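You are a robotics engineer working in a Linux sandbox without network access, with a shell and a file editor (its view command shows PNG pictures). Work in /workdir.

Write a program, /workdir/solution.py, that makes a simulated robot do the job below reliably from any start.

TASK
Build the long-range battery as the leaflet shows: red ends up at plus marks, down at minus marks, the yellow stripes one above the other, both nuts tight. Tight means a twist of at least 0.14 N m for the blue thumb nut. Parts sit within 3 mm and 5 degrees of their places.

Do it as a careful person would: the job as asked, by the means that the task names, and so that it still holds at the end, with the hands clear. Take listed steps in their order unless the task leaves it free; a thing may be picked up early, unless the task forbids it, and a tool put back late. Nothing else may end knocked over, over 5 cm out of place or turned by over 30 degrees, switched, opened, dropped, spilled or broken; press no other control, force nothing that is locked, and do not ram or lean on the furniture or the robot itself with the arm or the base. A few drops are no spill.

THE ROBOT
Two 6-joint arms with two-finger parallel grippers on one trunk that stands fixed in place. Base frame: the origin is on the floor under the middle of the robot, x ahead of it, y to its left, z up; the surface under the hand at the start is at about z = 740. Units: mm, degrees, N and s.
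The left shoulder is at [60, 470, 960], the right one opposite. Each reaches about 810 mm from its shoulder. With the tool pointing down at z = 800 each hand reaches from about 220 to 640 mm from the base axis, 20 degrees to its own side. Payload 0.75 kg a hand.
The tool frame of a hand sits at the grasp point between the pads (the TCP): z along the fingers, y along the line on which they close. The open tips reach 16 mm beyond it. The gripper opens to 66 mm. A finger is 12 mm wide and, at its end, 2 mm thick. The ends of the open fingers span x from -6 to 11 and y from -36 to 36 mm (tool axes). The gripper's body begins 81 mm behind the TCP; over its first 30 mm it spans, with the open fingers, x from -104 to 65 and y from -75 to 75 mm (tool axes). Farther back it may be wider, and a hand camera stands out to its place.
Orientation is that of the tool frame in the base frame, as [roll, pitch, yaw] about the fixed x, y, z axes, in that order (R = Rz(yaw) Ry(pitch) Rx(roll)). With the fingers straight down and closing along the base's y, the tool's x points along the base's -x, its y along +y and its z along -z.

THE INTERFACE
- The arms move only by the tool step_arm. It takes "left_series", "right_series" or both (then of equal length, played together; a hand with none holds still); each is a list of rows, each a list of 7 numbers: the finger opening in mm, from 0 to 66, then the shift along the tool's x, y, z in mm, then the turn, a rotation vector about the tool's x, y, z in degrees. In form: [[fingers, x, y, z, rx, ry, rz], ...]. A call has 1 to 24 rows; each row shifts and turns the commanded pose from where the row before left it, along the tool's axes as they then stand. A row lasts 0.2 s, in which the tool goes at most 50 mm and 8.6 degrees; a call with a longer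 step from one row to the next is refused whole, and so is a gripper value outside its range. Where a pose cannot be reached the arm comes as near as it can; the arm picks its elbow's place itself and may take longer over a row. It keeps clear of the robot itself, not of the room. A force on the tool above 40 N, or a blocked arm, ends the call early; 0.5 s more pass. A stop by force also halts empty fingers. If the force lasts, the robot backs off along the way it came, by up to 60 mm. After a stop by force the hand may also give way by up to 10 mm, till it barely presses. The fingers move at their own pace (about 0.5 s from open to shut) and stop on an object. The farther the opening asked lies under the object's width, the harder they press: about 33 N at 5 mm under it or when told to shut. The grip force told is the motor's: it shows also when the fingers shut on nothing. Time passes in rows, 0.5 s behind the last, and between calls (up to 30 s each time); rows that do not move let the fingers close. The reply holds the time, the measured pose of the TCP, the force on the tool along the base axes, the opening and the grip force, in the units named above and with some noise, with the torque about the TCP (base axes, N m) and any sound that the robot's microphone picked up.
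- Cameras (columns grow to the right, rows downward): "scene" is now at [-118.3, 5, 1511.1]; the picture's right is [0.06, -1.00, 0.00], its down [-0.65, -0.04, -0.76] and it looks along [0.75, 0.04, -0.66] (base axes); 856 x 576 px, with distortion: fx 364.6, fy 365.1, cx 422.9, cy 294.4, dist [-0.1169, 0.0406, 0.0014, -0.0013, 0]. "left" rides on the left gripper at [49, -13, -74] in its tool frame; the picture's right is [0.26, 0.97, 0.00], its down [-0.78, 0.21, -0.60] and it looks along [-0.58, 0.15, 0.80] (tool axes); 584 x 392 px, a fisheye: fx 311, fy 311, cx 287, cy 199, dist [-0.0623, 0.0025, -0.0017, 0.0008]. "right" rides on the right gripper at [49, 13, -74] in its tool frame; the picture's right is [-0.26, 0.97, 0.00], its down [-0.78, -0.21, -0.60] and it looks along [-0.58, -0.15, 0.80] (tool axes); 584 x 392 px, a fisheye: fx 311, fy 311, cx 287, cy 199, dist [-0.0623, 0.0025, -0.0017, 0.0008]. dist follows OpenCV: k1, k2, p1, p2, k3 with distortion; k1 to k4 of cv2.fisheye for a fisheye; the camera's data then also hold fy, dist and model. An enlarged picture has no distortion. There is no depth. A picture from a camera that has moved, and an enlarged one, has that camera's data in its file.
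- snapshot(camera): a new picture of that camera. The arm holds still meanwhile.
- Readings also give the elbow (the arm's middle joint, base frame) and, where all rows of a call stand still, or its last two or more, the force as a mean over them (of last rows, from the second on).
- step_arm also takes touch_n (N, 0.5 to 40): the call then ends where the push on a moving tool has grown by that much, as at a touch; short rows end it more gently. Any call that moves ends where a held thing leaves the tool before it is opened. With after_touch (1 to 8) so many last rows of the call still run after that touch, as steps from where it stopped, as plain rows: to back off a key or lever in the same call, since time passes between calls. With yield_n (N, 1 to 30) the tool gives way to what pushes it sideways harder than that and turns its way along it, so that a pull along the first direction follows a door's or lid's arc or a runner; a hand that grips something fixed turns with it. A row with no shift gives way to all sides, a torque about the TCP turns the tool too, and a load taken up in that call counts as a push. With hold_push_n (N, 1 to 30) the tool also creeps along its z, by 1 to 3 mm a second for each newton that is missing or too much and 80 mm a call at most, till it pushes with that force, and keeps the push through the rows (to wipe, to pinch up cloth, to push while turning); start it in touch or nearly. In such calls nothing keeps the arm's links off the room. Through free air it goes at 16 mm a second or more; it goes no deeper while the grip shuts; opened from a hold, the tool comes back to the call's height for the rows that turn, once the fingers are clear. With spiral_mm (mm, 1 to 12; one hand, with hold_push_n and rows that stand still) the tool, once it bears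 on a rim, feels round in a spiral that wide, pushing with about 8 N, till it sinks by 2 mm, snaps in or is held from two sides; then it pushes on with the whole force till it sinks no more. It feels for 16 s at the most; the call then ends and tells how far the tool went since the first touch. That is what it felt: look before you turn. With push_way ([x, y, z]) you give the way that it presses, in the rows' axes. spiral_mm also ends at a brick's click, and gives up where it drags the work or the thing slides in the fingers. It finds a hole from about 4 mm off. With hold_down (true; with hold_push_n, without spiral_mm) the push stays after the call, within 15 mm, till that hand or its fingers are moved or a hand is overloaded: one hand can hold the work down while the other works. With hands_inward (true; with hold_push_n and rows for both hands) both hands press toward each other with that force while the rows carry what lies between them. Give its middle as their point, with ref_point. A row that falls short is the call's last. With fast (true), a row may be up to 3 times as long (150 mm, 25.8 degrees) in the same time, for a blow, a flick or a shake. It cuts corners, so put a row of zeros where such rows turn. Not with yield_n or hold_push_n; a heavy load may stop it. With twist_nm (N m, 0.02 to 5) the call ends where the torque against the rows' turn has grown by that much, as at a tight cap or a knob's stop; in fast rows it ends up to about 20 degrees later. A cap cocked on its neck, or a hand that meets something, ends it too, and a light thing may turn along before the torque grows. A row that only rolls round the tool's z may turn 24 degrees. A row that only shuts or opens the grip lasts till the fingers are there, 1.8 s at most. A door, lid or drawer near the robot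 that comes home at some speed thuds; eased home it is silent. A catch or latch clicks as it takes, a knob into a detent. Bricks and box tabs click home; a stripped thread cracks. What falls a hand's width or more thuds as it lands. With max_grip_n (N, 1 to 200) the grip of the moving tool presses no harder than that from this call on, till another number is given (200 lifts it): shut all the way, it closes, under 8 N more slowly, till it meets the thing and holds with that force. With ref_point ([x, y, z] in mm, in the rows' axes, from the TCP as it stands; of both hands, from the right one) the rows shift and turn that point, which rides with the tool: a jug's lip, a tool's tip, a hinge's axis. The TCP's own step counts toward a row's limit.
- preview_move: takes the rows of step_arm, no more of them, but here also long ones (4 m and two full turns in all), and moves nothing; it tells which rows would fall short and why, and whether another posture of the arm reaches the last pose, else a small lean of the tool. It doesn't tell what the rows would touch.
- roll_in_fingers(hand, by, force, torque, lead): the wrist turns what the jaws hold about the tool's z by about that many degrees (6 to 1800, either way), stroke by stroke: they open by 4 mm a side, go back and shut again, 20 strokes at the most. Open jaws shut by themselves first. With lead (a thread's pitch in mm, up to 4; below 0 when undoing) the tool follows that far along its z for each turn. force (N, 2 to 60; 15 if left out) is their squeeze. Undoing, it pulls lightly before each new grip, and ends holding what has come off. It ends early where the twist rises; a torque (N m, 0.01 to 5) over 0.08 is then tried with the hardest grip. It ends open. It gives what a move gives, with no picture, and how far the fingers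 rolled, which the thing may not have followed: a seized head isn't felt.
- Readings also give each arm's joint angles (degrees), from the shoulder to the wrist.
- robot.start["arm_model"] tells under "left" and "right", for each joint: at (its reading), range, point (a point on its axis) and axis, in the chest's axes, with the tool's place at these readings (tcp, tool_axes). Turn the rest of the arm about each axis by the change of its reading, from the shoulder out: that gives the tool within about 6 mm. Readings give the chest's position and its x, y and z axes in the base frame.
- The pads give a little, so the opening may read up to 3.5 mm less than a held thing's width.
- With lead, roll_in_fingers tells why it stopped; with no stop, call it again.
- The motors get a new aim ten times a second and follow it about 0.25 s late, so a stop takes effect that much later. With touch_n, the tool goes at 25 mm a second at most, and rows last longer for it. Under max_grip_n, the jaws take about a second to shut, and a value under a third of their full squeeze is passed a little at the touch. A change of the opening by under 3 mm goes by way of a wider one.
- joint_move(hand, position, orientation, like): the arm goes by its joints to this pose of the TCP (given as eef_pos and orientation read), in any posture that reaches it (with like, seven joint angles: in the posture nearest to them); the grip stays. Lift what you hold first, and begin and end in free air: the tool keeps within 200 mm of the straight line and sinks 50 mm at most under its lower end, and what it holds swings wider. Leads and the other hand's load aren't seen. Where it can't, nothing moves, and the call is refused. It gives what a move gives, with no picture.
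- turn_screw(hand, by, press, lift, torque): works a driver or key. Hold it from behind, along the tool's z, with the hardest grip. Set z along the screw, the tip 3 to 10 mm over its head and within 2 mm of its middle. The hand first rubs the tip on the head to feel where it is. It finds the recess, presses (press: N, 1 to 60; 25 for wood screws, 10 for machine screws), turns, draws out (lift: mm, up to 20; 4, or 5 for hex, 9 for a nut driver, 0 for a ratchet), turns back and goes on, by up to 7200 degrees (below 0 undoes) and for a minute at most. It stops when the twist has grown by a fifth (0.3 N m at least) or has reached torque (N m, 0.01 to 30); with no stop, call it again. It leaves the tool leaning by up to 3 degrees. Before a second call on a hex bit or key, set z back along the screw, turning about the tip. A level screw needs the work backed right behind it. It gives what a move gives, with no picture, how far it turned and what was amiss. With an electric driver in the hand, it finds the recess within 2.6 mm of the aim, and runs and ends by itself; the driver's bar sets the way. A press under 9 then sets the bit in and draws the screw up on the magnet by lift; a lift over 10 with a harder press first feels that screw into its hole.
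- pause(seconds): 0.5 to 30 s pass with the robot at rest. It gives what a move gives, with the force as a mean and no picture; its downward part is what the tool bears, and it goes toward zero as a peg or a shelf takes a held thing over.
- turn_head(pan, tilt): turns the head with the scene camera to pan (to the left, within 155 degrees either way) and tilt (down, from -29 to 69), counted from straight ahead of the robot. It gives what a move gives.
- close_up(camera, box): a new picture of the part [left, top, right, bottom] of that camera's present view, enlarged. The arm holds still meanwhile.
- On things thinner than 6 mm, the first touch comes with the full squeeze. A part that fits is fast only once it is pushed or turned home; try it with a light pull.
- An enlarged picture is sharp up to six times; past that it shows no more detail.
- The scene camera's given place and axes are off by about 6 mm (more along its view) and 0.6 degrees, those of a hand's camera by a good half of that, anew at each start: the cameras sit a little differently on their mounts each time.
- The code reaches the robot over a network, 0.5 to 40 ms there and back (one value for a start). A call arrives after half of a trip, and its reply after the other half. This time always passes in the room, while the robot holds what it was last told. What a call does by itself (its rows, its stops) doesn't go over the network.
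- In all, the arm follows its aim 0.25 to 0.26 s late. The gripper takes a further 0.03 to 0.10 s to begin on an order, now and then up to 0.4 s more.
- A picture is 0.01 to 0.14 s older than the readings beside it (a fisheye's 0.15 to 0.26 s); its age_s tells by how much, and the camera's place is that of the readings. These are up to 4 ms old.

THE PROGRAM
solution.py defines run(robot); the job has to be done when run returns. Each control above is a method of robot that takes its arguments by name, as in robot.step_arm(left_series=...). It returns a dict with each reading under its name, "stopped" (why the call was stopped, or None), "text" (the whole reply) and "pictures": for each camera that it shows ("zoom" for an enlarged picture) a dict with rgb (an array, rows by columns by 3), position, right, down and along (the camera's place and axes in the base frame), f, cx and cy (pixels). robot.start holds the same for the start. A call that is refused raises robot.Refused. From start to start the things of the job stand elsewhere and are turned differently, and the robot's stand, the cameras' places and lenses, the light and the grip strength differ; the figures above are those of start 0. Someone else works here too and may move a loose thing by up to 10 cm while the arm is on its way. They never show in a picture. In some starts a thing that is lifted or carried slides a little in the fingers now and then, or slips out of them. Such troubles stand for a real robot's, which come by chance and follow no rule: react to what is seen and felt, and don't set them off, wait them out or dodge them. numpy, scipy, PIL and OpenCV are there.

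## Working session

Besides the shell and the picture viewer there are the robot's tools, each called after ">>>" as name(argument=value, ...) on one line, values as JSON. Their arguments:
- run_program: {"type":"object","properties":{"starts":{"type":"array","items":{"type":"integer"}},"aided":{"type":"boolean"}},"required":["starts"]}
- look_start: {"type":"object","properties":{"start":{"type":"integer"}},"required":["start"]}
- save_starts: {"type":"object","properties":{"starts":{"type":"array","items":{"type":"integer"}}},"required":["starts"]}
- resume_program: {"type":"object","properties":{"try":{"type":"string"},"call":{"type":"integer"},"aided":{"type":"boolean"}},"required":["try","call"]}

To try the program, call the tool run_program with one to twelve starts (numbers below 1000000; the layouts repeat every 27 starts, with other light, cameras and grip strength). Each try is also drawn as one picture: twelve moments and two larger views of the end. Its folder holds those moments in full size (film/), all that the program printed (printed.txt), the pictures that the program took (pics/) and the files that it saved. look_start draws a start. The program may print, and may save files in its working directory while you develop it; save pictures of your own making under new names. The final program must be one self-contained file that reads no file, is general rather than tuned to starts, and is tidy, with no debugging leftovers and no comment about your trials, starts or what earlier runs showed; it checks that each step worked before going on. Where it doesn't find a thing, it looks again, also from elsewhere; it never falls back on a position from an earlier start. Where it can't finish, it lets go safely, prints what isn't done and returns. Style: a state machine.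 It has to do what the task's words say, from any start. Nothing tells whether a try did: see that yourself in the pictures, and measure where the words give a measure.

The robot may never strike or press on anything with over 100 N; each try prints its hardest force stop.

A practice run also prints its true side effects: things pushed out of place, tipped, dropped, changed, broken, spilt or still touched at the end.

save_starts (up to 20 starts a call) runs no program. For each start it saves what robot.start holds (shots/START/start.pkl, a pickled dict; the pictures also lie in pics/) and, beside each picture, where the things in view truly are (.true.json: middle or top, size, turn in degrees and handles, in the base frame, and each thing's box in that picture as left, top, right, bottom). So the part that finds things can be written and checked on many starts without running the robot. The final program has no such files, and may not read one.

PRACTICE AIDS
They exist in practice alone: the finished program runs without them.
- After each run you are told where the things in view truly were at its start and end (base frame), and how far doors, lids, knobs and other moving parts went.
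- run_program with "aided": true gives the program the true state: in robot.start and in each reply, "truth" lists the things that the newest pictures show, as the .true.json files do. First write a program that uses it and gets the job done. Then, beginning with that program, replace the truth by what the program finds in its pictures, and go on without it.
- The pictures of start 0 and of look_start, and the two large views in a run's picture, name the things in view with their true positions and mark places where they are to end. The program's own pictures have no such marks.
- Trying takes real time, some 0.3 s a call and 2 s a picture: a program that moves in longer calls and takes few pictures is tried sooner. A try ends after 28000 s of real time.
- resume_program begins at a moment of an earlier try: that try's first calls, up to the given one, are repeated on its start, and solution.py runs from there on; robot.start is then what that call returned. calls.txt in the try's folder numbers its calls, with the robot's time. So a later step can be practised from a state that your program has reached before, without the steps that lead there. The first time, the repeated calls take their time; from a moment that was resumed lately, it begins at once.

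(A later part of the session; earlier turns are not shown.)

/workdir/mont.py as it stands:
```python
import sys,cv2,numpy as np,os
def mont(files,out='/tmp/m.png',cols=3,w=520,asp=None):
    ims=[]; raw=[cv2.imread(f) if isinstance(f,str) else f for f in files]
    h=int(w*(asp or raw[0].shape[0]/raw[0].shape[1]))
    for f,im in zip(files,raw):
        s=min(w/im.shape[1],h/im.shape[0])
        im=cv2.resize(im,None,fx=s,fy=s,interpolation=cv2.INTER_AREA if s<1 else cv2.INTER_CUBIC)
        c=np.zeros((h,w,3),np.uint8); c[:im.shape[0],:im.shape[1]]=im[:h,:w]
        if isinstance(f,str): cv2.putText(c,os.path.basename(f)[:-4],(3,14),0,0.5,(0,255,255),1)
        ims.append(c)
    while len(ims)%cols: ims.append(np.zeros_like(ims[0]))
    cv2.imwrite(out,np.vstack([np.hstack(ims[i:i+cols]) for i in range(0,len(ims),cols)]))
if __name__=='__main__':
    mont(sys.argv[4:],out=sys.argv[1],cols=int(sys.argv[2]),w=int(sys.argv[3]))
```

```bash
cd /workdir; cat src/f_plan.py; cat src/c_shapes.py
```

```text
# ---------------------------------------------------------------- planning

BARRED, REGRASP = 1000.0, 14.0
SPINS = np.array([level(0, 0, 0, yaw) for yaw in range(0, 360, 15)])


def clearance(tools, solids, points):
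    """For each pose of the tool, how far its solids stay from the points."""
    if len(tools):
        points = points[norm(points - tools[:, :3, 3].mean(0), axis=1) < 230]
    if not len(tools) or not len(points):
        return np.full(len(tools), 99.0)
    planes = np.vstack([part.planes for part in solids]).astype(np.float32)
    starts = np.cumsum([0] + [len(part.planes) for part in solids[:-1]])
    depths = (planes @ inv(tools).astype(np.float32)) @ np.c_[points, np.ones(len(points))].T.astype(np.float32)
    return np.min([part.max(1).min(1) for part in np.split(depths, starts[1:], axis=1)], axis=0)


class Move:
    """One carry: an arm takes a thing, turned as `source`, with a grasp, and puts it at `target`."""

    def __init__(self, cost, arm, kind, grasp, source, target, place):
        self.cost, self.arm, self.kind, self.grasp = cost, arm, kind, grasp
        self.source, self.target, self.place = source, target, place


def cheapest(moves):
    return min(moves, key=lambda move: move.cost)


def toll(kind):
    """The cost of putting a part down on the way; a red-down cell would have to stand on its button."""
    return REGRASP * (8 if kind is RED_DOWN else 1)


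class Planner:
    """Chooses arms, grasps and free spots by the strain on the joints and the room round the hand.

    After a failure, `shuffle` adds chance to the costs, so that another way gets its turn.
    """

    def __init__(self, arms, ground, shuffle=0.0):
        self.arms, self.ground, self.shuffle = arms, ground, shuffle
        self.random, self.hands = np.random.default_rng(int(100 * shuffle)), {}

    def costs(self, arm, tools, opening, others, fine=False):
        """What each of these poses of the tool costs; fine work wants a well bent elbow."""
        if opening not in self.hands:
            self.hands[opening] = fingers(opening) + HAND_BODY
        solids, joints = self.hands[opening], arm.solve(tools)
        elbow, roll, pitch, spin = joints[:, 2:].T
        lean = np.degrees(np.arccos(np.clip(-tools[:, 2, 2], -1, 1)))
        cost = ((ramp(elbow, 50, 22) * (7 if fine else 3.5)) ** 2 + (roll / 35) ** 2 + (lean / 28) ** 2
                + (2.5 * ramp(pitch, 32, 14)) ** 2 + (spin / 150) ** 2 + self.shuffle * self.random.random(len(tools)))
        corners = np.vstack([part.points for part in solids])
        heights = tools[:, 2, :3] @ corners.T + tools[:, 2, 3:] - TABLE
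        able = ((joints > JOINT_LOW) & (joints < JOINT_HIGH)).all(1) & (heights.min(1) > 0)
        cloud = np.vstack([np.zeros((0, 3))] + [thing.cloud() for thing in others])
        room = np.minimum(clearance(tools[able], solids, cloud), heights[able][:, corners[:, 2] < 0].min(1))
        cost[able] += (np.maximum((11 if fine else 16) - room, 0) / 2.2) ** 2 + BARRED * (room < 1.5)
        cost[able] += (4 * ramp(clearance(tools[able], solids, self.ground.backdrop), 30, 0)) ** 2
        return np.where(able, cost, 2 * BARRED)

    def options(self, kind, grasps, at, others, fine=False):
        """For each arm and grasp, the least cost of holding a part there, and how it is then turned."""
        turned = at @ SPINS if kind.round else at[None]
        if kind is NUT and tilt_of(at) > 45:        # either face may end up on top
            turned = np.vstack([turned, turned @ pose((0, 0, NUT_HEIGHT), FLIP[:3, :3])])
        tools = (turned[:, None] @ grasps).reshape(-1, 4, 4)
        on_stud = kind is NUT and fine
        cost = np.array([self.costs(arm, tools, kind.openings[fine], [] if on_stud else others, fine)
                         for arm in self.arms])
        if on_stud:
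            cost += BARRED * (tools[:, 2, 2] > -0.997) + [(arm.solve(tools)[:, 5] + 140) / 60 for arm in self.arms]
        cost = cost.reshape(len(self.arms), len(turned), -1)
        cost += REGRASP * (grasps[:, 2, 2] > -0.5) if kind.round else 3 * grasps[:, 1, 1] ** 2
        if kind is LID and fine:    # the lid must not hide the holder from the camera
            cost += REGRASP * (grasps[:, 1, 1] ** 2 + ramp(grasps[:, 2, 0], -0.25, 0.1))
        return cost.min(1), turned[cost.argmin(1)]

    def join(self, kind, grasps, taking, leaving, place=None):
        total = taking[0] + leaving[0]
        best = np.unravel_index(total.argmin(), total.shape)
        return Move(total[best], self.arms[best[0]], kind, grasps[best[1]], taking[1][best], leaving[1][best], place)

    def crowding(self, cloud, spots, others):
        """The cost of putting a part, given by its points, on each of these spots of the table."""
        feet = cv2.convexHull(cloud[:, :2].astype(np.float32))[:, 0]
        feet = np.vstack([np.linspace(feet, np.roll(feet, 1, axis=0), 6).reshape(-1, 2), (0, 0)])
        feet = feet @ spots[:, :2, :2].transpose(0, 2, 1) + spots[:, None, :2, 3]
        free = np.ones(GRID.shape[:2], np.uint8)
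        for thing in others:
            cv2.fillConvexPoly(free, cv2.convexHull(grid_index(thing.cloud())[:, ::-1].copy()), 0)
        apart = GRID_STEP * value_at(cv2.distanceTransform(free, cv2.DIST_L2, 3), feet).min(1)
        edge = value_at(self.ground.room, feet).min(1)
        return (4 * ramp(apart, 60, 16)) ** 2 + (4 * ramp(edge, 55, 16)) ** 2 + BARRED * (np.minimum(apart, edge) < 16)

    def spots(self, kind, others, lying=False):
        """Free spots near the robot where a part can be put down and taken anew, with their costs."""
        posture = kind.lying() if lying else np.eye(4)
        yaws = range(0, 360, 45 if lying else 360 if kind.round else 30)
        spots = np.array([level(x, y, TABLE, yaw) for x in range(300, 560, 50) for y in range(-350, 401, 50)
                          for yaw in yaws])
        costs = self.crowding(apply(posture, kind.cloud), spots, others)
        return [(spot @ posture, cost + toll(kind)) for spot, cost in zip(spots, costs) if cost < 10]

    def by_way_of_table(self, part, taking, leavings, others):
        """First legs to spots from which the part can be built in."""
        kind, legs = part.kind, []
        for spot, cost in self.spots(kind, others):
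            there = self.options(kind, kind.grasps, spot, others)
            legs.append(self.join(kind, kind.grasps, taking, there))
            onward = min(self.join(kind, kind.grasps, there, leaving).cost for leaving in leavings)
            legs[-1].cost += cost + min(onward, 3 * toll(kind) + BARRED * (tilt_of(part.pose) < 45))
            legs[-1].cost += gap(part.pose, spot) / 200
        return legs

    def relaying(self, part, others):
        """Moves that lay a fallen part, still on its side, where the hand can get at its end."""
        kind, grasps, legs = part.kind, part.kind.crosswise(), []
        taking = self.options(kind, grasps, part.pose, others)
        for spot, cost in sorted(self.spots(kind, others, True), key=lambda entry: gap(part.pose, entry[0]))[:160]:
            legs.append(self.join(kind, grasps, taking, self.options(kind, grasps, spot, others)))
            legs[-1].cost += cost + self.options(kind, kind.grasps, spot, others)[0].min()
        return legs

    def clearing(self, things, loose, place):
        """Moves that take the nearest neighbour away from a part that is hemmed in."""
        near = [thing for thing in loose if thing.kind.round and 15 < gap(thing.pose, place) < 130]
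        if not near:
            return []
        part = min(near, key=lambda thing: gap(thing.pose, place))
        kind, others = part.kind, [thing for thing in things if thing is not part]
        taking, legs = self.options(kind, kind.grasps, part.pose, others), []
        for spot, cost in self.spots(kind, others):
            legs.append(self.join(kind, kind.grasps, taking, self.options(kind, kind.grasps, spot, others)))
            legs[-1].cost += cost + BARRED * (gap(spot, place) < 170)
        return legs

    def direct(self, things, parts, places, holder):
        """For each part and place, the move that builds it straight in; and the options behind them."""
        kind = parts[0].kind
        takings = [self.options(kind, kind.grasps, part.pose, [t for t in things if t is not part]) for part in parts]
        others = [thing for thing in things if thing is not parts[0] or len(parts) > 1]
        leavings = [self.options(kind, kind.grasps, holder @ place, others, True) for place in places]
        moves = [[self.join(kind, kind.grasps, taking, leaving, place) for leaving, place in zip(leavings, places)]
                 for taking in takings]
        return moves, takings, leavings

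    @staticmethod
    def share_out(moves):
        """The moves that give each part its own place at the least cost in all."""
        cap = 3 * toll(moves[0][0].kind)
        pairs = zip(*linear_sum_assignment(np.minimum([[move.cost for move in row] for row in moves], cap)))
        return [(part, moves[part][place]) for part, place in pairs]

    def next_move(self, things, parts, places, holder):
        moves, takings, leavings = self.direct(things, parts, places, holder)
        index, move = min(self.share_out(moves), key=lambda pair: pair[1].cost)
        part = parts[index]
        others = [thing for thing in things if thing is not part]
        if move.cost > toll(part.kind) + 6:
            move = cheapest(moves[index] + self.by_way_of_table(part, takings[index], leavings, others))
        if move.cost >= BARRED and tilt_of(part.pose) > 45:
            move = cheapest([move] + self.relaying(part, others))
        return move

    def onward(self, things, load, held, places, holder):
        """The move for a part that the one arm holds already."""
        kind, grasps, taking = load.kind, inv(held)[None], (np.zeros((1, 1)), load.pose[None, None])
        moves = [self.join(kind, grasps, taking, self.options(kind, grasps, holder @ place, things, True), place)
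                 for place in places]
        for lying in {False, tilt_of(load.pose) > 45}:
            for spot, cost in self.spots(kind, things, lying):
                moves.append(self.join(kind, grasps, taking, self.options(kind, grasps, spot, things)))
                moves[-1].cost += cost + gap(spot, holder) / 40 + lying * 3 * toll(kind)
        return cheapest(moves)

    def work_spot(self, loose, holder, built, steps):
        """The move that takes the holder to where the rest of the job is easiest, or None."""
        spots = np.array([level(x, y, TABLE, yaw) for yaw in range(0, 180, 15)
                          for x in range(270, 480, 10) for y in range(-200, 201, 10)])
        crowding = self.crowding(HOLDER.cloud, spots, loose)
        left, right = (norm(spots[:, :2, 3] - arm.shoulder[:2], axis=1) for arm in self.arms)
        rough = crowding + np.min([extra + ((near - 490).clip(0) / 25) ** 2 + ((far - 560).clip(0) / 30) ** 2
                                   for near, far, extra in ((right, left, 0), (left, right, 2 * REGRASP))], axis=0)
        taking = self.options(HOLDER, HOLDER.grasps, holder, loose + [thing.within(holder) for thing in built])
        moves = []
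        for group in np.split(np.arange(len(spots)), 12):
            for _ in range(2):
                index = group[rough[group].argmin()]
                group = group[norm(spots[group, :2, 3] - spots[index, :2, 3], axis=1) > 45]
                for spot in (spots[index], spots[index] @ SPINS[12]) if rough[index] < BARRED else ():
                    move = self.join(HOLDER, HOLDER.grasps, taking, self.options(HOLDER, HOLDER.grasps, spot, loose))
                    if move.cost < BARRED:
                        move.cost += REGRASP * (1 + 2 * len(built)) + crowding[index]
                        move.cost += self.outlook(loose, spot, built, steps)
                        moves.append(move)
        at_edge = ramp(value_at(self.ground.room, holder[:3, 3]), 60, 30)
        staying = self.outlook(loose, holder, built, steps) + 30 * at_edge
        return cheapest(moves) if moves and cheapest(moves).cost < staying else None

    def outlook(self, loose, spot, built, steps):
        """What the remaining steps would cost with the holder on that spot."""
        things, total = loose + [Thing(HOLDER, spot)] + [thing.within(spot) for thing in built], 0.0
        for kind, places in steps:
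            parts = [thing for thing in loose if thing.kind is kind]
            if parts:
                moves, _, leavings = self.direct(things, parts, places, spot)
                detour = 1.5 * toll(kind) + max(each[0].min() for each in leavings)
                total += sum(min(move.cost, detour) for _, move in self.share_out(moves))
            things = [thing for thing in things if thing not in parts] + [Thing(kind, spot @ at) for at in places]
        return total

    def steadying(self, loose, holder, place):
        """The move that stands one hand's fingertips in the way of the battery's far end, which
        swings round when the other hand tightens a nut."""
        nut, moves = holder @ place, []
        chocks = CHOCKS[clearance(CHOCKS, fingers(CHOCK_OPENING) + HAND_BODY, BATTERY_WALLS) > 2]
        chocks = level(0, 0, 0, 180 * (place[0, 3] < 0)) @ chocks
        others = loose + [Thing(TURNING_HAND, nut)]
        for helper, turner in itertools.permutations(self.arms):
            tools = holder @ chocks
            across = ((tools @ pose((0, 0, -200)))[:, 1, 3] - nut[1, 3]) * np.sign(helper.shoulder[1]) < 60
            cost = self.costs(helper, tools, CHOCK_OPENING, others) + BARRED * across
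            cost += self.costs(helper, tools @ DRAWN_BACK, CHOCK_OPENING, others) / 2
            cost += self.costs(turner, pinch(nut[:3, 3], (0, 0, 20), turner.heading(nut), 0)[None], 34, [], True)
            moves.append(Move(cost.min(), helper, HOLDER, chocks[cost.argmin()], holder, holder, None))
        return cheapest(moves)

    def viewpoint(self, arm, things, point, distance, yaw, lean):
        """A pose of the hand, about so turned from its heading, whose camera looks at a point."""
        ways = np.array(list(itertools.product(range(-60, 61, 15), LEANS)))
        tools = np.array([pinch(point, (-10, 0, distance), arm.heading(pose(point)) + a, b) for a, b in ways])
        cost = self.costs(arm, np.array([raised(tool, -15) for tool in tools]), arm.opening, things)
        return tools[(0.3 * cost + np.abs(ways - (yaw, lean)) @ (1 / 15, 1 / 8)).argmin()]
# ---------------------------------------------------------------- the parts

UP, DOWN = np.array([0, 0, 1.0]), np.array([0, 0, -1.0])
TABLE = 740.0
SOCKETS = [(x, y) for y in (22, -22) for x in (0, -25, 25)]
STUDS = [(-49, 9), (49, 9)]
RACK_HOLES = (-42, 0, 42)
SOCKET_FLOOR, HOLDER_TOP, CELL_TOP, LID_TOP, STUD_TOP = 5.0, 20.0, 75.0, 81.1, 87.5
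CELL_LENGTH, NUT_HEIGHT, THREAD_PITCH = 70.0, 14.0, 0.8
FLIP = pose((0, 0, CELL_LENGTH), turn((180, 0, 0)))


def lathe(profile, x=0.0, y=0.0, corners=32):
    return [ring(radius, z, x, y, corners) for radius, z in profile]


def slab(a, b, top, radius, chamfer):
    return [rectangle(a, b, 0, radius=radius), rectangle(a, b, top - chamfer, radius=radius),
            rectangle(a - chamfer, b - chamfer, top, radius=radius - chamfer)]


def mark_place(socket):
    return socket[0], 5.2 * np.sign(socket[1]), 20.3


def mark(socket):
    """The mark beside a socket, in the leaflet's zigzag."""
    x, y, z = mark_place(socket)
    if (x != 0) == (y > 0):
        return Part(plus_sign(3.86, 1.06, z, x, y), RED, UP, name="mark")
    return Part(rectangle(3.85, 1.05, z, x, y), LIGHT, UP, name="mark")


def stud(x, y):
    return Part(lathe([(2.47, HOLDER_TOP), (2.47, STUD_TOP - 1.5), (1.2, STUD_TOP)], x, y, 16),
                EITHER, slack=0.15, name="stud")


HOLDER_SHAPE = ([Part(slab(61, 38, HOLDER_TOP, 6.2, 0.83), DARK, name="body")]
                + [Part(ring(10.9, 19.1, *socket), DARK, UP, name="socket") for socket in SOCKETS]
                + [mark(socket) for socket in SOCKETS] + [stud(*place) for place in STUDS])
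LID_SHAPE = ([Part(slab(61, 38.05, 6.1, 6.3, 1.0), DARK, name="plate"),
              Part(box((50, -50), (-38.2,), (4.6, 0.8))[[0, 2, 3, 1]], YELLOW, (0, -1, 0), 0.3, "stripe"),
              Part(rectangle(15, 15, 22.1), TEAL, UP, name="label"),
              Part([rectangle(18, 20, 6.1, radius=2), rectangle(18, 20, 20, radius=2),
                    rectangle(17.4, 19.4, 21.4, radius=1.4), rectangle(16, 18, 22)], EITHER, slack=0.3, name="block"),
              Part(box((-7.8, 7.8), (-19.9, -24.4), (9.3, 17)), YELLOW, slack=0.3, name="plug")]
             + [Part(ring(2.87, 5.3, *place), DARK, UP, name="hole") for place in STUDS])
CELL_SHAPE = [Part(lathe([(9.7, 0), (10.5, 0.8), (10.5, 56.55)]), TEAL, name="sleeve"),
              Part(lathe([(10.5, 56.55), (10.5, 68.7), (9.7, 69.5)]), RED, name="band"),
              Part(ring(4.5, 69.7), TEAL, UP, name="button"), Part(ring(7.9, 0), RED, DOWN, name="base")]
RACK_SHAPE = ([Part(slab(66, 26, 20, 4, 1), YELLOW, slack=0.6, name="body")]
              + [Part(ring(11.3, 19.5, x), DARK, UP, 0.5, "socket") for x in RACK_HOLES])
NUT_SHAPE = [Part(lathe([(8.9, 0), (9.3, 0.6), (9.3, 13.4), (8.9, NUT_HEIGHT)]), BLUE, slack=0.35, name="knurl"),
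             Part(ring(2.9, 13.4), EITHER, UP, 0.2, "bore"), Part(ring(2.9, 0.6), EITHER, DOWN, 0.2, "bore")]
FINGER = np.array([(-1.6, -0.06, 16.0), (8.42, -0.06, 15.9), (-1.24, 1.62, 16.93), (8.08, 1.62, 16.84),
                   (-15.75, 3.83, -23.86), (17.58, 3.83, -24.19), (-14.3, 19.94, -23.87), (16.15, 19.94, -24.17)])
HAND_BODY = [Part(box((-104, 65), (-75, 75), (-81, -220)), None), Part(box((30, 68), (-35, 35), (-70, -81)), None)]


def fingers(opening):
    """The finger ends in the tool frame, and their roots as a mere screen."""
    parts = []
    for side in (-1, 1):
        root = np.vstack([FINGER[4:] + (0, 0, 2), box((-27, 26), (7, 36), (-60, -81))])
        for points, tone in ((FINGER, DARK), (root * (1.1, 1, 1) + (0, -0.6, 0), None)):
            parts.append(Part((points + (0, opening / 2, 0)) * (1, side, 1), tone, name="finger"))
    return parts


def column(radius, low, high, x=0.0, y=0.0):
    heights = np.linspace(low, high, int((high - low) / 9) + 2)
    return np.vstack(lathe([(radius, z) for z in heights], x, y, 10 if radius > 5 else 4))


def sheet(a, b, z):
    return box(np.linspace(-a, a, int(a / 4.5) + 2), np.linspace(-b, b, int(b / 4.5) + 2), (z,))


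def downward(yaw, lean=0.0):
    """Fingers down; a lean below zero takes the hand's body toward its camera's side."""
    return turn((0, 0, yaw)) @ turn((0, 180 + lean, 0))


def pinch(point, pad, yaw, lean, floor=None):
    """The tool's pose that puts a point of the pads on a part's point; with `floor`, at the
    height that keeps the fingertips so far up."""
    rotation = downward(yaw, lean)
    place = np.array(point, float) - rotation @ pad
    if floor is not None:
        place[2] = floor - (FINGER[:2] @ rotation.T)[:, 2].min()
    return pose(place, rotation)


class Kind:
    """A sort of part.  Its frame stands on the middle of its underside as it is built in.

    cloud: points that the hand must keep off.  grasps: the tool's poses in that frame.
    openings: of the fingers, to take it and to let it go.  widths: what a good grip reads.
    rim, seat: its heights in the holder where it first meets its place and where it rests.
    """

    def __init__(self, name, shape, cloud, grasps=(), openings=(), widths=(), round_=False, rim=0.0, seat=0.0):
        self.name, self.shape, self.cloud, self.grasps = name, shape, cloud, np.array(grasps)
        self.openings, self.widths, self.round, self.rim, self.seat = openings, widths, round_, rim, seat

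    def lying(self):
        """The pose of a round part that lies along x, its own x upward."""
        radius, _, length = self.cloud.max(0)
        return frame_from_axes([UP, (0, -1, 0), (1, 0, 0)], (-length / 2, 0, radius))

    def crosswise(self):
        """The grasps, either way round, that take a round part from the side."""
        length = self.cloud[:, 2].max()
        return np.array([pinch((0, 0, share * length), (3, 0, 11.5), 0, way * lean)
                         for share in (0.3, 0.5, 0.7) for way in (-1, 1) for lean in range(54, 127, 12)])


LEANS = (0, -8, -15, -22, -29, -36, -43, -50, -57)
CELL = dict(cloud=column(10.5, 0, CELL_LENGTH), openings=(40, 28), widths=(17.5, 23), round_=True,
            grasps=[pinch((0, 0, 61), (3, 0, 8 if lean > -55 else 10), 0, lean) for lean in LEANS + (-65, -72)],
            rim=HOLDER_TOP, seat=SOCKET_FLOOR)
RED_UP = Kind("red-up cell", CELL_SHAPE, **CELL)
RED_DOWN = Kind("red-down cell", moved(CELL_SHAPE, FLIP), **CELL)
LID = Kind("lid", LID_SHAPE, np.vstack([sheet(61, 38, 3), sheet(18, 21, 22)]),
           [pinch((0, y, 0), (3.4, 0, 12), yaw, lean, 7.5) for lean in range(-45, 40, 10)
            for yaw, y in ((90, 0), (-90, 0), (0, -2), (180, -2))], (60, 54), (32, 47), False, 87.0, CELL_TOP)
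NUT = Kind("nut", NUT_SHAPE, column(9.6, 0, NUT_HEIGHT),
           [pinch((0, 0, 0), (1.2, 0, 11), 0, lean, 1.5) for lean in LEANS], (36, 30), (15, 20.5), True, 88.0, 84.0)
HOLDER = Kind("holder", HOLDER_SHAPE,
              np.vstack([sheet(61, 38, HOLDER_TOP)] + [column(2.5, HOLDER_TOP, STUD_TOP, *at) for at in STUDS]),
              [pinch((*at, 66), (3, 0, 9), yaw, lean) for at in STUDS for yaw in range(0, 360, 15) for lean in LEANS],
              (26, 22), (2, 7))
RACK = Kind("rack", RACK_SHAPE, sheet(66, 26, 20))
TURNING_HAND = Kind("turning hand", [], np.vstack(lathe([(28, 5), (41, 45), (60, 70), (70, 90), (85, 100)]
                                                        + [(110, z) for z in range(102, 240, 20)])))
BATTERY_WALLS = np.array([point for point in box(range(-61, 62, 2), range(-38, 39, 2), range(0, 100, 5))
                          if abs(point[0]) == 61 or abs(point[1]) == 38])
CHOCKS = np.array([pinch((-47, 47, 11), (3.4, 0, 16), yaw, lean) @ level(0, 0, 0, spin) for lean in (35, 45, 55)
                   for yaw in range(70, 191, 10) for spin in range(0, 360, 30)])     # fingertips beside the holder
CHOCK_OPENING, DRAWN_BACK = 6, pose((0, 0, -50))


class Thing:
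    """A part at a pose."""

    def __init__(self, kind, matrix):
        self.kind, self.pose = kind, matrix

    def within(self, frame):
        return Thing(self.kind, frame @ self.pose)

    def shape(self, slack=0.0, name=None):
        return moved(self.kind.shape, self.pose, slack, name)

    def cloud(self):
        return apply(self.pose, self.kind.cloud)
```

```bash
cd /workdir; cat src/e_arm.py; cat t34.py; cat t33.py; cat x10.py
```

```text
# ---------------------------------------------------------------- one arm

JOINT_LOW = np.array([-170, -80, 22, -100, 14, -168])
JOINT_HIGH = np.array([170, 78, 150, 100, 122, 168])
FRICTION = np.array([0.32, 0.68, 0.42, 0.2, 0.12, 0.22])
SAG = np.array([0, 0.12, 0.12, 0.45, 0.5, 0])
ERROR_SPREAD = np.array([1, 1, 1, 3, 3, 3, 12, 12, 4, 0.4, 0.4])


class Trouble(Exception):
    """A step did not work out; the job goes on from a fresh look."""


class Link:
    """Calls the robot and keeps its newest readings."""

    def __init__(self, robot):
        self.robot, self.readings = robot, dict(robot.start)

    def call(self, name, **arguments):
        try:
            reply = getattr(self.robot, name)(**arguments)
        except self.robot.Refused as refusal:
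            raise Trouble(f"{name} was refused: {refusal}") from None
        self.readings.update(reply)
        return reply

    def close_up(self, camera, corners):
        return View(self.call("close_up", camera=camera, box=[int(v) for v in corners])["pictures"]["zoom"])


class Arm:
    """Kinematics and motion.  Joints: heading, shoulder, elbow, roll, pitch and spin.

    The readings come from the motors; `error` (joint offsets, shift and tilt of the shoulder)
    turns them into the true pose.  The soft joints stop short of their command by FRICTION
    and sag under the hand's weight.
    """

    def __init__(self, link, side):
        self.link, self.side = link, side
        start = link.robot.start
        model = start["arm_model"][side]
        points = np.vstack([model["point"], model["tcp"]])[[1, 3, 5, 7]]
        self.shoulder = points[0] + start["chest position"]
        self.lengths = norm(np.diff(points, axis=0), axis=1)
        self.lens = Lens(start["pictures"][side])
        self.mount = inv(self.reading()) @ self.lens.frame
        self.error, self.calibrated_at = np.zeros(11), None
        self.bias = np.zeros(6)
        self.breakaway = {way: np.array([0.5, 0, 0.65]) for way in (-1, 1)}
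        self.command = self.centre = self.joints
        self.opening = self.read("grip_width")

    def read(self, name):
        return self.link.readings[f"{self.side}_{name}"]

    def reading(self):
        rotation = Rotation.from_euler("xyz", self.read("orientation"), degrees=True)
        return pose(self.read("eef_pos"), rotation.as_matrix())

    def chain(self, joints):
        upper = turn((0, 0, joints[0])) @ turn((0, joints[1], 0))
        fore = upper @ turn((0, joints[2], 0))
        hand = fore @ turn((0, 0, joints[3])) @ turn((0, joints[4], 0)) @ turn((0, 0, joints[5]))
        return pose(self.shoulder + self.lengths @ np.array([upper[:, 2], fore[:, 2], hand[:, 2]]), hand)

    def angles(self, tools):
        """Inverse of chain, for one pose or many; beyond the reach the elbow comes out straight."""
        a, b, c = self.lengths
        x, y, z = (tools[..., :3, 3] - c * tools[..., :3, 2] - self.shoulder).T
        elbow = np.arccos(np.clip((x * x + y * y + z * z - a * a - b * b) / (2 * a * b), -1, 1))
        shoulder = np.arctan2(np.hypot(x, y), z) - np.arctan2(b * np.sin(elbow), a + b * np.cos(elbow))
        heading = np.arctan2(y, x)
        hand = Rotation.from_euler("zy", -np.array([heading, shoulder + elbow]).T).as_matrix() @ tools[..., :3, :3]
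        wrist = [np.arctan2(hand[..., 1, 2], hand[..., 0, 2]), np.arccos(np.clip(hand[..., 2, 2], -1, 1)),
                 np.arctan2(hand[..., 2, 1], -hand[..., 2, 0])]
        return np.degrees([heading, shoulder, elbow, *wrist]).T

    def base(self):
        return pose(self.shoulder + self.error[6:9], turn((*self.error[9:], 0))) @ pose(-self.shoulder)

    def true(self, joints):
        return self.base() @ self.chain(joints + self.error[:6])

    def solve(self, tools):
        return self.angles(inv(self.base()) @ tools) - self.error[:6]

    @property
    def joints(self):
        return self.angles(self.reading())

    @property
    def tool(self):
        return self.true(self.joints)

    def heading(self, place):
        return np.degrees(np.arctan2(*(place[:2, 3] - self.shoulder[:2])[::-1]))

    def within_reach(self, tool):
        """That pose, drawn toward the shoulder as far as the elbow needs."""
        while self.solve(tool)[2] < JOINT_LOW[2]:
            tool = pose(-3 * turn((0, 0, self.heading(tool)))[:, 0]) @ tool
        return tool

    def jacobian(self, joints, point):
        """How far a point of the tool goes for a degree of each joint."""
        places = np.array([apply(self.true(joints + step), point) for step in np.eye(7, 6) * 0.01])
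        return (places[:6] - places[6]).T / 0.01

    def balance(self, joints):
        """The command that pushes no joint away from these angles."""
        return joints + self.bias + SAG * self.jacobian(joints, (0, 0, -100))[2]

    def calibrate(self, sightings, place):
        """Sets `error` from joint angles and the poses, in the tool frame, of a thing at that place."""
        def misfit(error):
            self.error = error
            offs = [inv(place) @ self.true(joints) @ seen for joints, seen in sightings]
            return np.concatenate([error / ERROR_SPREAD]
                                  + [np.r_[turn_of(off[:3, :3]) / 0.15, off[:3, 3] / 0.4] for off in offs])

        self.error = least_squares(misfit, self.error).x

    def jump(self, tool):
        """A move by the joints through free air, after which the command is known exactly."""
        command = self.balance(self.solve(tool))
        target = self.chain(command)
        reply = self.link.call(
            "joint_move", hand=self.side, position=target[:3, 3].tolist(), like=self.read("joint angles"),
            orientation=Rotation.from_matrix(target[:3, :3]).as_euler("xyz", degrees=True).tolist())
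        self.command = self.centre = command
        self.heed(reply)

    def heed(self, reply, harmless=()):
        """Tells whether a move ran to its end.  A stop is a trouble, unless for a harmless reason."""
        if reply["stopped"]:
            self.command, self.centre = self.joints, self.balance(self.joints)
            if not any(reason in reply["stopped"] for reason in harmless):
                raise Trouble(reply["stopped"])
        return not reply["stopped"]

    def send(self, steps, harmless=(), **options):
        rows = [[float(self.opening), *map(float, step)] for step in steps]
        calls = [{self.side + "_series": rows[first:first + 24], **options} for first in range(0, len(rows), 24)]
        return all(self.heed(self.link.call("step_arm", **call), harmless) for call in calls)

    def play(self, commands):
        """Sends joint commands as rows, split where a step would be too long."""
        rows = []
        for command in commands:
            for count in itertools.count(int(np.abs(command - self.command).max() / 8) + 1):
                poses = [self.chain(joints) for joints in np.linspace(self.command, command, count + 1)]
                steps = [inv(a) @ b for a, b in zip(poses, poses[1:])]
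                steps = np.array([np.r_[step[:3, 3], turn_of(step[:3, :3])] for step in steps])
                if (norm(steps.reshape(-1, 2, 3), axis=2) < (36, 8.3)).all():
                    break
            rows.extend(steps)
            self.command = command
        self.send(rows)

    def spin(self, angle, step=23.5, **options):
        """Turns the last joint to that angle; tells whether it got there."""
        change = angle - self.command[5]
        count = int(abs(change) / step) + 1
        self.command, self.centre = np.r_[self.command[:5], angle], np.r_[self.centre[:5], angle]
        return self.send([(0, 0, 0, 0, 0, change / count)] * count, ("torque grew", "left the tool"), **options)

    def twist(self, change):
        """Turns the last joint a little further and reads the torque against it."""
        self.spin(self.command[5] + change)
        return self.read("moment")[2]

    def follow(self, path, free=True):
        """Goes through joint waypoints, leading each joint by its friction."""
        commands, way = [], np.zeros(6)
        start = anchor = self.joints
        for joints in path:
            moving = np.abs(joints - anchor) > 0.15
            way, anchor = np.where(moving, np.sign(joints - anchor), way), np.where(moving, joints, anchor)
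            commands.append(self.balance(joints) + FRICTION * way)
        self.centre = self.balance(path[-1])
        self.play(commands + commands[-1:])
        if free and path[-1][2] > 45:
            lag = (np.abs(self.joints - start) > 1) * np.clip(path[-1] - self.joints, -0.6, 0.6)
            self.bias = np.clip(self.bias + 0.2 * lag, -0.6, 0.6)

    def move(self, *tools, step=32.0, free=True):
        """Takes the TCP along straight lines through these poses."""
        path = [self.joints]
        for tool in tools:
            first, last = path[-1], self.solve(self.within_reach(tool))
            start, end = self.true(first), self.true(last)
            count = int(max(norm(end[:3, 3] - start[:3, 3]) / step, np.abs(last - first).max() / 6.5)) + 1
            for share in np.arange(1, count + 1) / count:
                joints = first + share * (last - first)
                between = pose(start[:3, 3] + share * (end - start)[:3, 3], self.true(joints)[:3, :3])
                exact = self.solve(between)
                path.append(exact if np.abs(exact - joints).max() < 45 and exact[2] > 15 else joints)
        self.follow(path[1:], free)

    def lift(self, height, **options):
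        self.move(raised(self.tool, height), **options)

    def hold(self, change=(0, 0, 0)):
        """The command that keeps the wrist as it is and pushes the first three joints by so much."""
        return np.r_[self.balance(self.joints)[:3] + change, self.centre[3:]]

    def lower(self, change):
        """Turns the shoulder alone."""
        lead = FRICTION[1] * np.sign(change)
        self.play([self.hold((0, lead + share * change, 0)) for share in (0.3, 0.6, 0.85, 1, 1)])

    def aim(self, tip, goal, tolerance=0.55):
        """Trims the heading and the elbow by short pulses, till the shoulder alone would lower
        the tip onto the goal.  Returns the miss that it found at first."""
        def needs():
            speeds = self.jacobian(self.joints, tip)[:, :3]
            need = np.linalg.solve(speeds, goal - apply(self.tool, tip))
            return need, np.abs(need) * norm(speeds - np.outer(speeds[:, 1], speeds[2] / speeds[2, 1]), axis=0)

        need, miss = needs()
        first = norm(miss)
        for _ in range(12):
            if not 0.2 < need[1] < 1.3:
                self.lower(need[1] - 0.65)
                need, miss = needs()
                continue
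            if norm(miss) < tolerance:
                break
            way, wanted = np.where(miss > 0.6 * tolerance, np.sign(need), 0), np.minimum(np.abs(need), 0.7)
            kick = way * (np.where(way > 0, self.breakaway[1], self.breakaway[-1]) + 1.15 * wanted)
            self.play([self.hold(share * kick) for share in (0, 1, 0.3)])
            before, (need, miss) = need, needs()
            gone = (before - need) * way
            short = np.where(gone < 0.3 * wanted, np.maximum(wanted, 0.1), wanted - gone)
            for side, values in self.breakaway.items():
                values[:] = np.clip(values + (way == side) * np.clip(0.7 * short, -0.15, 0.15), 0.25, 1.3)
        return first

    def dip(self, tip, z):
        """Lowers the tip to a height by the shoulder alone; tells how far it stays above it."""
        self.lower((z - apply(self.tool, tip)[2]) / self.jacobian(self.joints, tip)[2, 1])
        return apply(self.tool, tip)[2] - z

    def grip(self, opening):
        self.opening = opening
        if not self.send(np.zeros((3, 6)), ("left the tool",)):
            self.send(np.zeros((3, 6)))
        return self.read("grip_width")

    def picture(self, points, widest=170):
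        """An enlarged picture from the hand's camera, at rest, that shows these points."""
        self.link.call("pause", seconds=0.5)
        pixels = self.lens.pixels(apply(inv(self.tool @ self.mount), points))
        centre = (pixels.min(0) + pixels.max(0)) / 2
        half = np.clip(np.ptp(pixels, axis=0).max() / 2 + 12, 90, widest) * np.array([1, 0.25])
        centre = np.clip(centre, half, self.lens.size - half)
        view = self.link.close_up(self.side, np.r_[centre - half, centre + half])
        view.frame = self.tool @ self.mount
        return view

    def locate(self, view, shape, guesses, spread, search=0.0, blockers=()):
        """The best fit of a shape in a picture just taken; `found` is its pose on the bench."""
        camera, matches = view.frame, []
        screens = moved(fingers(self.read("grip_width")), inv(self.mount)) + moved(blockers, inv(camera))
        for guess in guesses:
            guess = inv(camera) @ guess
            if search:
                guess = slid(view, shape, guess, min(170, search * view.focal[0] / guess[2, 3]), screens)[0]
            matches.append(Match(view, shape, guess, spread, 24 if spread[0] > 2 else 12, screens))
        match = max(matches, key=Match.merit)
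        match.found = camera @ match.pose
        return match

    def find_camera(self):
        """Sets the camera's mount by where it sees the fingers."""
        matches = []
        for opening in (46, 36, 54):
            shape = fingers(self.grip(opening))
            view = self.picture(apply(self.tool, box((0, 8), (-36, 36), (10,))))
            for depth in range(-12, 13, 3):
                guess = slid(view, shape, pose((0, 0, depth)) @ inv(self.mount), 80)[0]
                matches.append(Match(view, shape, guess, (0.5, 0.5, 0.5, 4, 4, 4)))
            best = max(matches, key=Match.quality)
            if best.quality() > 0.88:
                break
        self.mount = inv(best.pose)
import sys,re
for run in sys.argv[1:]:
    L=open(f'runs/{run}/dev.txt',errors='ignore').read().split('\n'); print('=====',run)
    i=[k for k,l in enumerate(L) if 'STATE steady' in l]
    if not i: continue
    out=''; held=False
    for l in L[i[0]:]:
        w=l.split()
        if len(w)<3: continue
        if w[2]=='twist': out+=w[3]+' '
        elif w[2]=='held': held=True
        elif w[2]=='miss': held=False; st=re.search(r'st (\S+)',l).group(1)
        elif w[2]=='TRUTH': out+=(f'({w[3]},{w[4][:-2]}) ' if held else f'[{w[3]},{w[4][:-2]}] '); last=l
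        elif w[2]=='grip': out+=f'st{st[:-2]}\n   '
        elif w[2] in('PRINT','!!') or w[2]=='STATE' and w[3] in('steady','reach_nut','tighten'): out+='\n'+l[:110]+'\n   '
    print(re.sub(r'\n\s*\n','\n',out))
from lib import *
import time
for d in sorted(glob.glob('runs/04[0456]_*'))+sorted(glob.glob('runs/03[07]_*')):
    fs=sorted(glob.glob(d+'/s*_tighten.pkl'))
    if not fs: continue
    j=state(fs[0])
    for nut in [t for t in j.built if t.kind is NUT]:
        t=time.time(); m=j.planner().steadying(j.loose,j.holder,nut.pose); tool=j.holder@m.grasp; t=time.time()-t
        other=[a for a in j.arms if a is not m.arm][0]; n=j.holder@nut.pose
        room=clearance(tool[None],fingers(6)+HAND_BODY,np.vstack([t.cloud() for t in j.loose]))[0]
        room2=clearance(tool[None],fingers(6)+HAND_BODY,Thing(TURNING_HAND,n).cloud())[0]
        low=apply(tool,np.vstack([p.points for p in HAND_BODY]))[:,2].min()-TABLE
        print(d[5:],j.holder[:2,3].round(),round(yaw_of(j.holder)),nut.pose[0,3],m.arm.side,round(m.cost),m.arm.solve(tool).round(),'lean',round(180-tilt_of(tool)),'camup %.1f'%tool[2,0],'dir',round(np.degrees(np.arctan2(-m.grasp[1,2],-m.grasp[0,2]))),'room %.0f %.0f %.0f'%(room,room2,low),'elbow',other.solve(pinch(n[:3,3],(0,0,12),0,0))[2].round(),'%.1fs'%t)
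_follow0=Job.follow_holder
def _follow(job):
    _follow0(job); a=job.arm
    try:
        th=job.link.readings['truth']; th=th['things'] if isinstance(th,dict) and 'things' in th else th
        if isinstance(th,dict): th=[t for v in th.values() for t in (v['things'] if isinstance(v,dict) else v)]
        h=[t for t in th if t['name'] in('cell holder','contact lid')][0]
        ns=sorted([t for t in th if t['name']=='blue thumb nut'],key=lambda t:norm(np.array(t['centre'][:2])-a.tool[:2,3]))
        _p('TRUTH',round(wrap(ns[0]['yaw']-h['yaw'])),h['yaw'],h['centre'][:2],'slipped',round(job.slipped),'helper',job.helper and job.helper.tool[:3,3])
    except Exception as e: pass
Job.follow_holder=_follow
```

```bash
cd /workdir; cat devtail.py; cat lib.py; ls runs | tail -30; ls runs/051_start22 | head -80
```

```text
# ---- development harness
import pickle, os, time, glob
np.set_printoptions(precision=1, suppress=True, linewidth=220)
RESUME = None
class _Log:
    def __init__(s, robot): s.r=robot; s.n=0; s.Refused=robot.Refused; s.start=robot.start; s.f=open('log.pkl','wb')
    def __getattr__(s, name):
        f=getattr(s.r,name)
        def g(**kw):
            r=f(**kw); s.n+=1
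            pickle.dump((s.n,name,kw,{k:v for k,v in r.items() if k!='pictures'}),s.f); s.f.flush()
            if r.get('stopped') or r.get('sound'): _p('!!',name,(r.get('stopped') or '')[:90],r.get('sound') or '')
            return r
        return g
_out=open('dev.txt','w'); _J=[None]
def _p(*a):
    j=_J[0]; _print(f"#{j.link.robot.n} t{j.link.readings.get('t',0):.0f}",*a,file=_out,flush=True)
_print=print
def print(*a): _print(*a); _p('PRINT',*a)
def _overlay(m):
    im=np.ascontiguousarray((255*(m.view.rgb[...,::-1].clip(0,255)/255.)**0.7).astype(np.uint8))
    if len(m.good):
        for p,g in zip(m.edges.pixels,m.good): cv2.circle(im,(int(p[0]+.5),int(p[1]+.5)),1,(0,255,0) if g else (0,0,255),-1)
    return im
_locate=Arm.locate
def _loc(self,view,shape,guesses,spread,search=0.0,blockers=()):
    import sys
    m=_locate(self,view,shape,guesses,spread,search,blockers); who=sys._getframe(1).f_code.co_name; d=inv(guesses[0])@m.found
    _p(' see',who,f'q{m.quality():.2f} n{len(m.good)} s{search:.0f}',m.found[:3,3],'d',(m.found-guesses[0])[:3,3],turn_of(d[:3,:3]))
    cv2.imwrite(f'o{self.link.robot.n:03d}_{who}.jpg',_overlay(m)); return m
Arm.locate=_loc
def _wrap(cls,name,show):
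    f=getattr(cls,name)
    def g(self,*a,**k):
        n=_J[0].link.robot.n; r=f(self,*a,**k); show(self,r,a,k,_J[0].link.robot.n-n); return r
    g.__name__=name; setattr(cls,name,g)
_wrap(Arm,'aim',lambda s,r,a,k,n:_p(f'  aim {r:.1f} calls {n} elbow {s.joints[2]:.0f}',s.bias.round(2).tolist()))
_wrap(Arm,'dip',lambda s,r,a,k,n:_p(f'  dip {r:.1f}'))
_wrap(Arm,'calibrate',lambda s,r,a,k,n:_p('  cal',s.error))
_wrap(Arm,'find_camera',lambda s,r,a,k,n:_p('  mount',n,s.mount[:3,3]))
_wrap(Arm,'grip',lambda s,r,a,k,n:a[0]==0 and _p('  grip',r,'at',s.tool[:3,3]))
_wrap(Arm,'spin',lambda s,r,a,k,n:k and _p('  spin',r,f'{s.joints[5]:.0f}','Mz',s.read('moment')[2],'g',s.read('grip_width'),'trim',_J[0].trim[:3].round(2).tolist(),'yaw',round(yaw_of(_J[0].frame),1)))
_wrap(Arm,'twist',lambda s,r,a,k,n:_p('  twist',r,'g',s.read('grip_width')))
def _miss(j):
    pad,tool=j.over_nut(); return j.arm.tool[:3,:3].T@(apply(tool,pad)-apply(j.arm.tool,pad))
_wrap(Job,'follow_holder',lambda s,r,a,k,n:_p('   miss' if s.arm.opening else '   held',_miss(s),'st',s.stroke,'trim',s.trim[:3].round(2).tolist(),'holder',s.frame[:2,3],round(yaw_of(s.frame),1)))
_wrap(Job,'sight_holder',lambda s,r,a,k,n:a[0]==6 and _p('   parts',[round(float(r.quality(f'part {i}')),2) for i in range(len(s.built))],'yaw',round(yaw_of(s.frame),1)))
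def _dump(job,name):
    link=job.link; job.link=None
    for a in job.arms: a.link=None
    class P(pickle.Pickler):
        def persistent_id(s,o):
            if isinstance(o,Kind): return ('k',o.name)
            if isinstance(o,type) and o.__name__ in globals() and o.__module__==Job.__module__: return ('c',o.__name__)
            if o is job: return ('j','')
            if getattr(o,'__self__',None) is job: return ('m',o.__name__)
    try: P(open(f's{link.robot.n:04d}_{name}.pkl','wb')).dump(dict(job.__dict__))
    except Exception as e: _print('dump',e)
    job.link=link
    for a in job.arms: a.link=link
def _load(job,f):
    class U(pickle.Unpickler):
        def persistent_load(s,i):
            return {'k':lambda:[k for k in globals().values() if isinstance(k,Kind) and k.name==i[1]][0],'c':lambda:globals()[i[1]],'j':lambda:job,'m':lambda:getattr(job,i[1])}[i[0]]()
    job.helper=job.stood=None; job.stroke=-160.; job.slipped=0.; job.__dict__.update(U(open(f,'rb')).load())
def _state(name):
    f=getattr(Job,name)
    def g(self):
        _p('STATE',name,self.arm.side); _dump(self,name); r=f(self)
        if name in('survey','search'): _p('  holder',self.holder[:2,3],round(yaw_of(self.holder)),[(t.kind.name[:5],*t.pose[:2,3].round().astype(int).tolist()) for t in self.loose])
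        if name=='choose' and r.__name__ in('fetch','carry','calibrate'):
            m=self.move; _p('  move',m.kind.name,m.arm.side,f'c{m.cost:.0f}',m.source[:3,3],m.arm.solve(m.source@m.grasp).round(),'->',m.target[:3,3],m.arm.solve(m.target@m.grasp).round(),None if m.place is None else m.place[:2,3])
        return r
    g.__name__=name; setattr(Job,name,g)
for _n in 'prepare survey choose calibrate fetch carry set_down insert start_nut steady reach_nut run_down tighten inspect recover give_up search review'.split():
    if hasattr(Job,_n): _state(_n)
def run(robot):
    global RESUME
    robot=_Log(robot)
    if RESUME:
        RESUME=RESUME[min(RESUME,key=lambda t:abs(t-robot.start['t']))]
        job=Job.__new__(Job); _J[0]=job; _load(job,RESUME); job.link=Link(robot)
        for a in job.arms: a.link=job.link
        job.link.call('pause',seconds=.5); job.prepare=getattr(job,os.path.basename(RESUME)[6:-4])
    else: job=Job(robot); _J[0]=job
    job.run()
import glob,json,pickle,sys,os
for f in sorted(glob.glob('/workdir/src/[a-y]_*.py')): exec(compile(open(f).read(),f,'exec'))
from mont import mont
np.set_printoptions(precision=2,suppress=True,linewidth=200)
def data(f):
    d=json.load(open(f+'.json')); d['rgb']=cv2.imread(f+'.png')[...,::-1].copy(); return d
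def view(f): return View(data(f))
def overlay(ms,k=1):
    ms=ms if isinstance(ms,list) else [ms]
    im=np.ascontiguousarray((255*(ms[0].view.rgb[...,::-1].clip(0,255)/255.)**0.7).astype(np.uint8))
    for m in ms:
      if len(m.good):
        for p,g in zip(m.edges.pixels,m.good): cv2.circle(im,(int(p[0]+.5),int(p[1]+.5)),1,(0,255,0) if g else (0,0,255),-1)
    return im
def calibrate(views,Ts,make,p,free,spans=(4,3,3,3,3),spread=(3,3,3,10,10,10),groups=None,loose=1.0):
    """joint fit of shape parameters and poses; groups: views sharing a pose"""
    p=dict(p); groups=groups or list(range(len(views))); Ts=list(Ts); nf=len(free)
    for span in spans:
        N=nf+6*len(Ts); H=np.zeros((N,N)); b=np.zeros(N); allr=[]
        H[:nf,:nf]+=np.eye(nf)*0.3
        for g in range(len(Ts)): H[nf+6*g:nf+6*g+6,nf+6*g:nf+6*g+6]+=np.diag(1/np.array(spread,float)**2)
        for vi,(v,g) in enumerate(zip(views,groups)):
            T=Ts[g]; sh=make(p,vi); e=Edges(v,sh,T,spacing=3); o,ex,st=e.profiles(v,span)
            pick=(st/(1+(o/(2*e.slack[:,None]*loose))**2)).argmax(1); ar=np.arange(len(e)); sure=st[ar,pick]; t=np.where(sure>0,ex[ar,pick],0)
            c=e.slack*loose*max(1,span/3); w=sure/(1+(t/c)**2)**2/c**2; allr+=list(np.abs(t[sure>.15]))
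            J=np.zeros((len(e),N)); J[:,nf+6*g:nf+6*g+6]=e.jacobian
            from scipy.spatial import cKDTree
            for k,name in enumerate(free):
                sh2=make(dict(p,**{name:p[name]+0.02}),vi)
                for pi,(A,B) in enumerate(zip(sh,sh2)):
                    sel=e.part==pi
                    if not sel.any() or np.allclose(A.points,B.points): continue
                    n=len(A.points); ii,jj=np.triu_indices(n,1); P=e.points[sel]
                    a=A.points[ii]; d=A.points[jj]-a; L2=(d*d).sum(1)+1e-12
                    if n>40:
                        uv=v.pixels(apply(T,A.points)); od=cv2.convexHull(uv.astype(np.float32),returnPoints=False).ravel(); ii,jj=od,np.roll(od,-1); a=A.points[ii]; d=A.points[jj]-a; L2=(d*d).sum(1)+1e-12
                    s=(((P[:,None]-a)*d).sum(2)/L2).clip(0,1); dist=norm(a+d*s[...,None]-P[:,None],axis=2)+1e-7*np.sqrt(L2); m=dist.argmin(1); s=s[np.arange(len(P)),m][:,None]
                    P2=B.points[ii[m]]*(1-s)+B.points[jj[m]]*s; P1=A.points[ii[m]]*(1-s)+A.points[jj[m]]*s
                    J[sel,k]=((v.pixels(apply(T,P2))-v.pixels(apply(T,P1)))*e.normals[sel]).sum(1)/0.02
            H+=J.T@(J*w[:,None]); b+=J.T@(w*t)
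        x=np.linalg.solve(H,b)
        for k,name in enumerate(free): p[name]+=x[k]
        Ts=[T@pose(x[nf+6*g+3:nf+6*g+6],turn(x[nf+6*g:nf+6*g+3])) for g,T in enumerate(Ts)]
    print({k:round(float(v),2) for k,v in p.items()},'median res',round(float(np.median(allr)),3))
    return p,Ts
def state(f):
    class Job: pass
    job=Job()
    class U(pickle.Unpickler):
        def persistent_load(s,i):
            return {'k':lambda:[k for k in globals().values() if isinstance(k,Kind) and k.name==i[1]][0],'c':lambda:globals()[i[1]],'j':lambda:job,'m':lambda:i[1]}[i[0]]()
    d=U(open(f,'rb')).load(); job=globals()['Job'].__new__(globals()['Job']); job.__dict__.update(d); return job
def pics(run,camera=None):
    return [f[:-5] for f in sorted(glob.glob(f'/workdir/runs/{run}/pics/*_zoom.json'),key=lambda f:int(os.path.basename(f).split('_')[0]))]
044_start13
044_start14
044_start15
044_start16
044_start2
044_start5
044_start6
044_start7
044_start8
045_start8
046_start7
047_start17
047_start18
047_start19
047_start20
047_start21
047_start22
047_start23
047_start24
047_start25
047_start26
048_start8
049_start8
050_start13
051_start0
051_start11
051_start21
051_start22
051_start4
051_start8
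calls.txt
dev.txt
film
film.png
log.pkl
o017_calibrate.jpg
o020_calibrate.jpg
o023_calibrate.jpg
o030_sight_holder.jpg
o033_sight_holder.jpg
o041_sight_load.jpg
o057_calibrate.jpg
o060_calibrate.jpg
o064_calibrate.jpg
o071_sight.jpg
o074_sight.jpg
o082_sight_load.jpg
o084_sight_holder.jpg
o087_sight_holder.jpg
o091_sight_holder.jpg
o095_sight_load.jpg
o098_sight_holder.jpg
o105_sight_holder.jpg
o114_sight.jpg
o117_sight.jpg
o125_sight_load.jpg
o127_sight_holder.jpg
o130_sight_holder.jpg
o134_sight_holder.jpg
o138_sight_holder.jpg
o142_sight_load.jpg
o145_sight_holder.jpg
o154_sight_holder.jpg
o164_sight_holder.jpg
o174_calibrate.jpg
o177_calibrate.jpg
o181_calibrate.jpg
o188_sight.jpg
o191_sight.jpg
o199_sight_load.jpg
o201_sight_holder.jpg
o204_sight_holder.jpg
o208_sight_holder.jpg
o219_sight_holder.jpg
o229_sight.jpg
o232_sight.jpg
o240_sight_load.jpg
o242_sight_holder.jpg
o245_sight_holder.jpg
o249_sight_holder.jpg
o253_sight_holder.jpg
o260_sight_holder.jpg
o269_sight.jpg
o272_sight.jpg
o280_sight_load.jpg
o282_sight_holder.jpg
o285_sight_holder.jpg
o289_sight_holder.jpg
o299_sight_holder.jpg
o308_sight.jpg
o311_sight.jpg
o319_sight_load.jpg
o321_sight_holder.jpg
o324_sight_holder.jpg
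o328_sight_holder.jpg
o343_sight_holder.jpg
o353_sight.jpg
o356_sight.jpg
o365_sight_load.jpg
o367_sight_holder.jpg
o371_sight_holder.jpg
o378_sight_holder.jpg
o385_sight_holder.jpg
o395_sight.jpg
o398_sight.jpg
o407_sight_load.jpg
o409_sight_holder.jpg
o413_sight_holder.jpg
o416_sight_holder.jpg
o423_sight_holder.jpg
```

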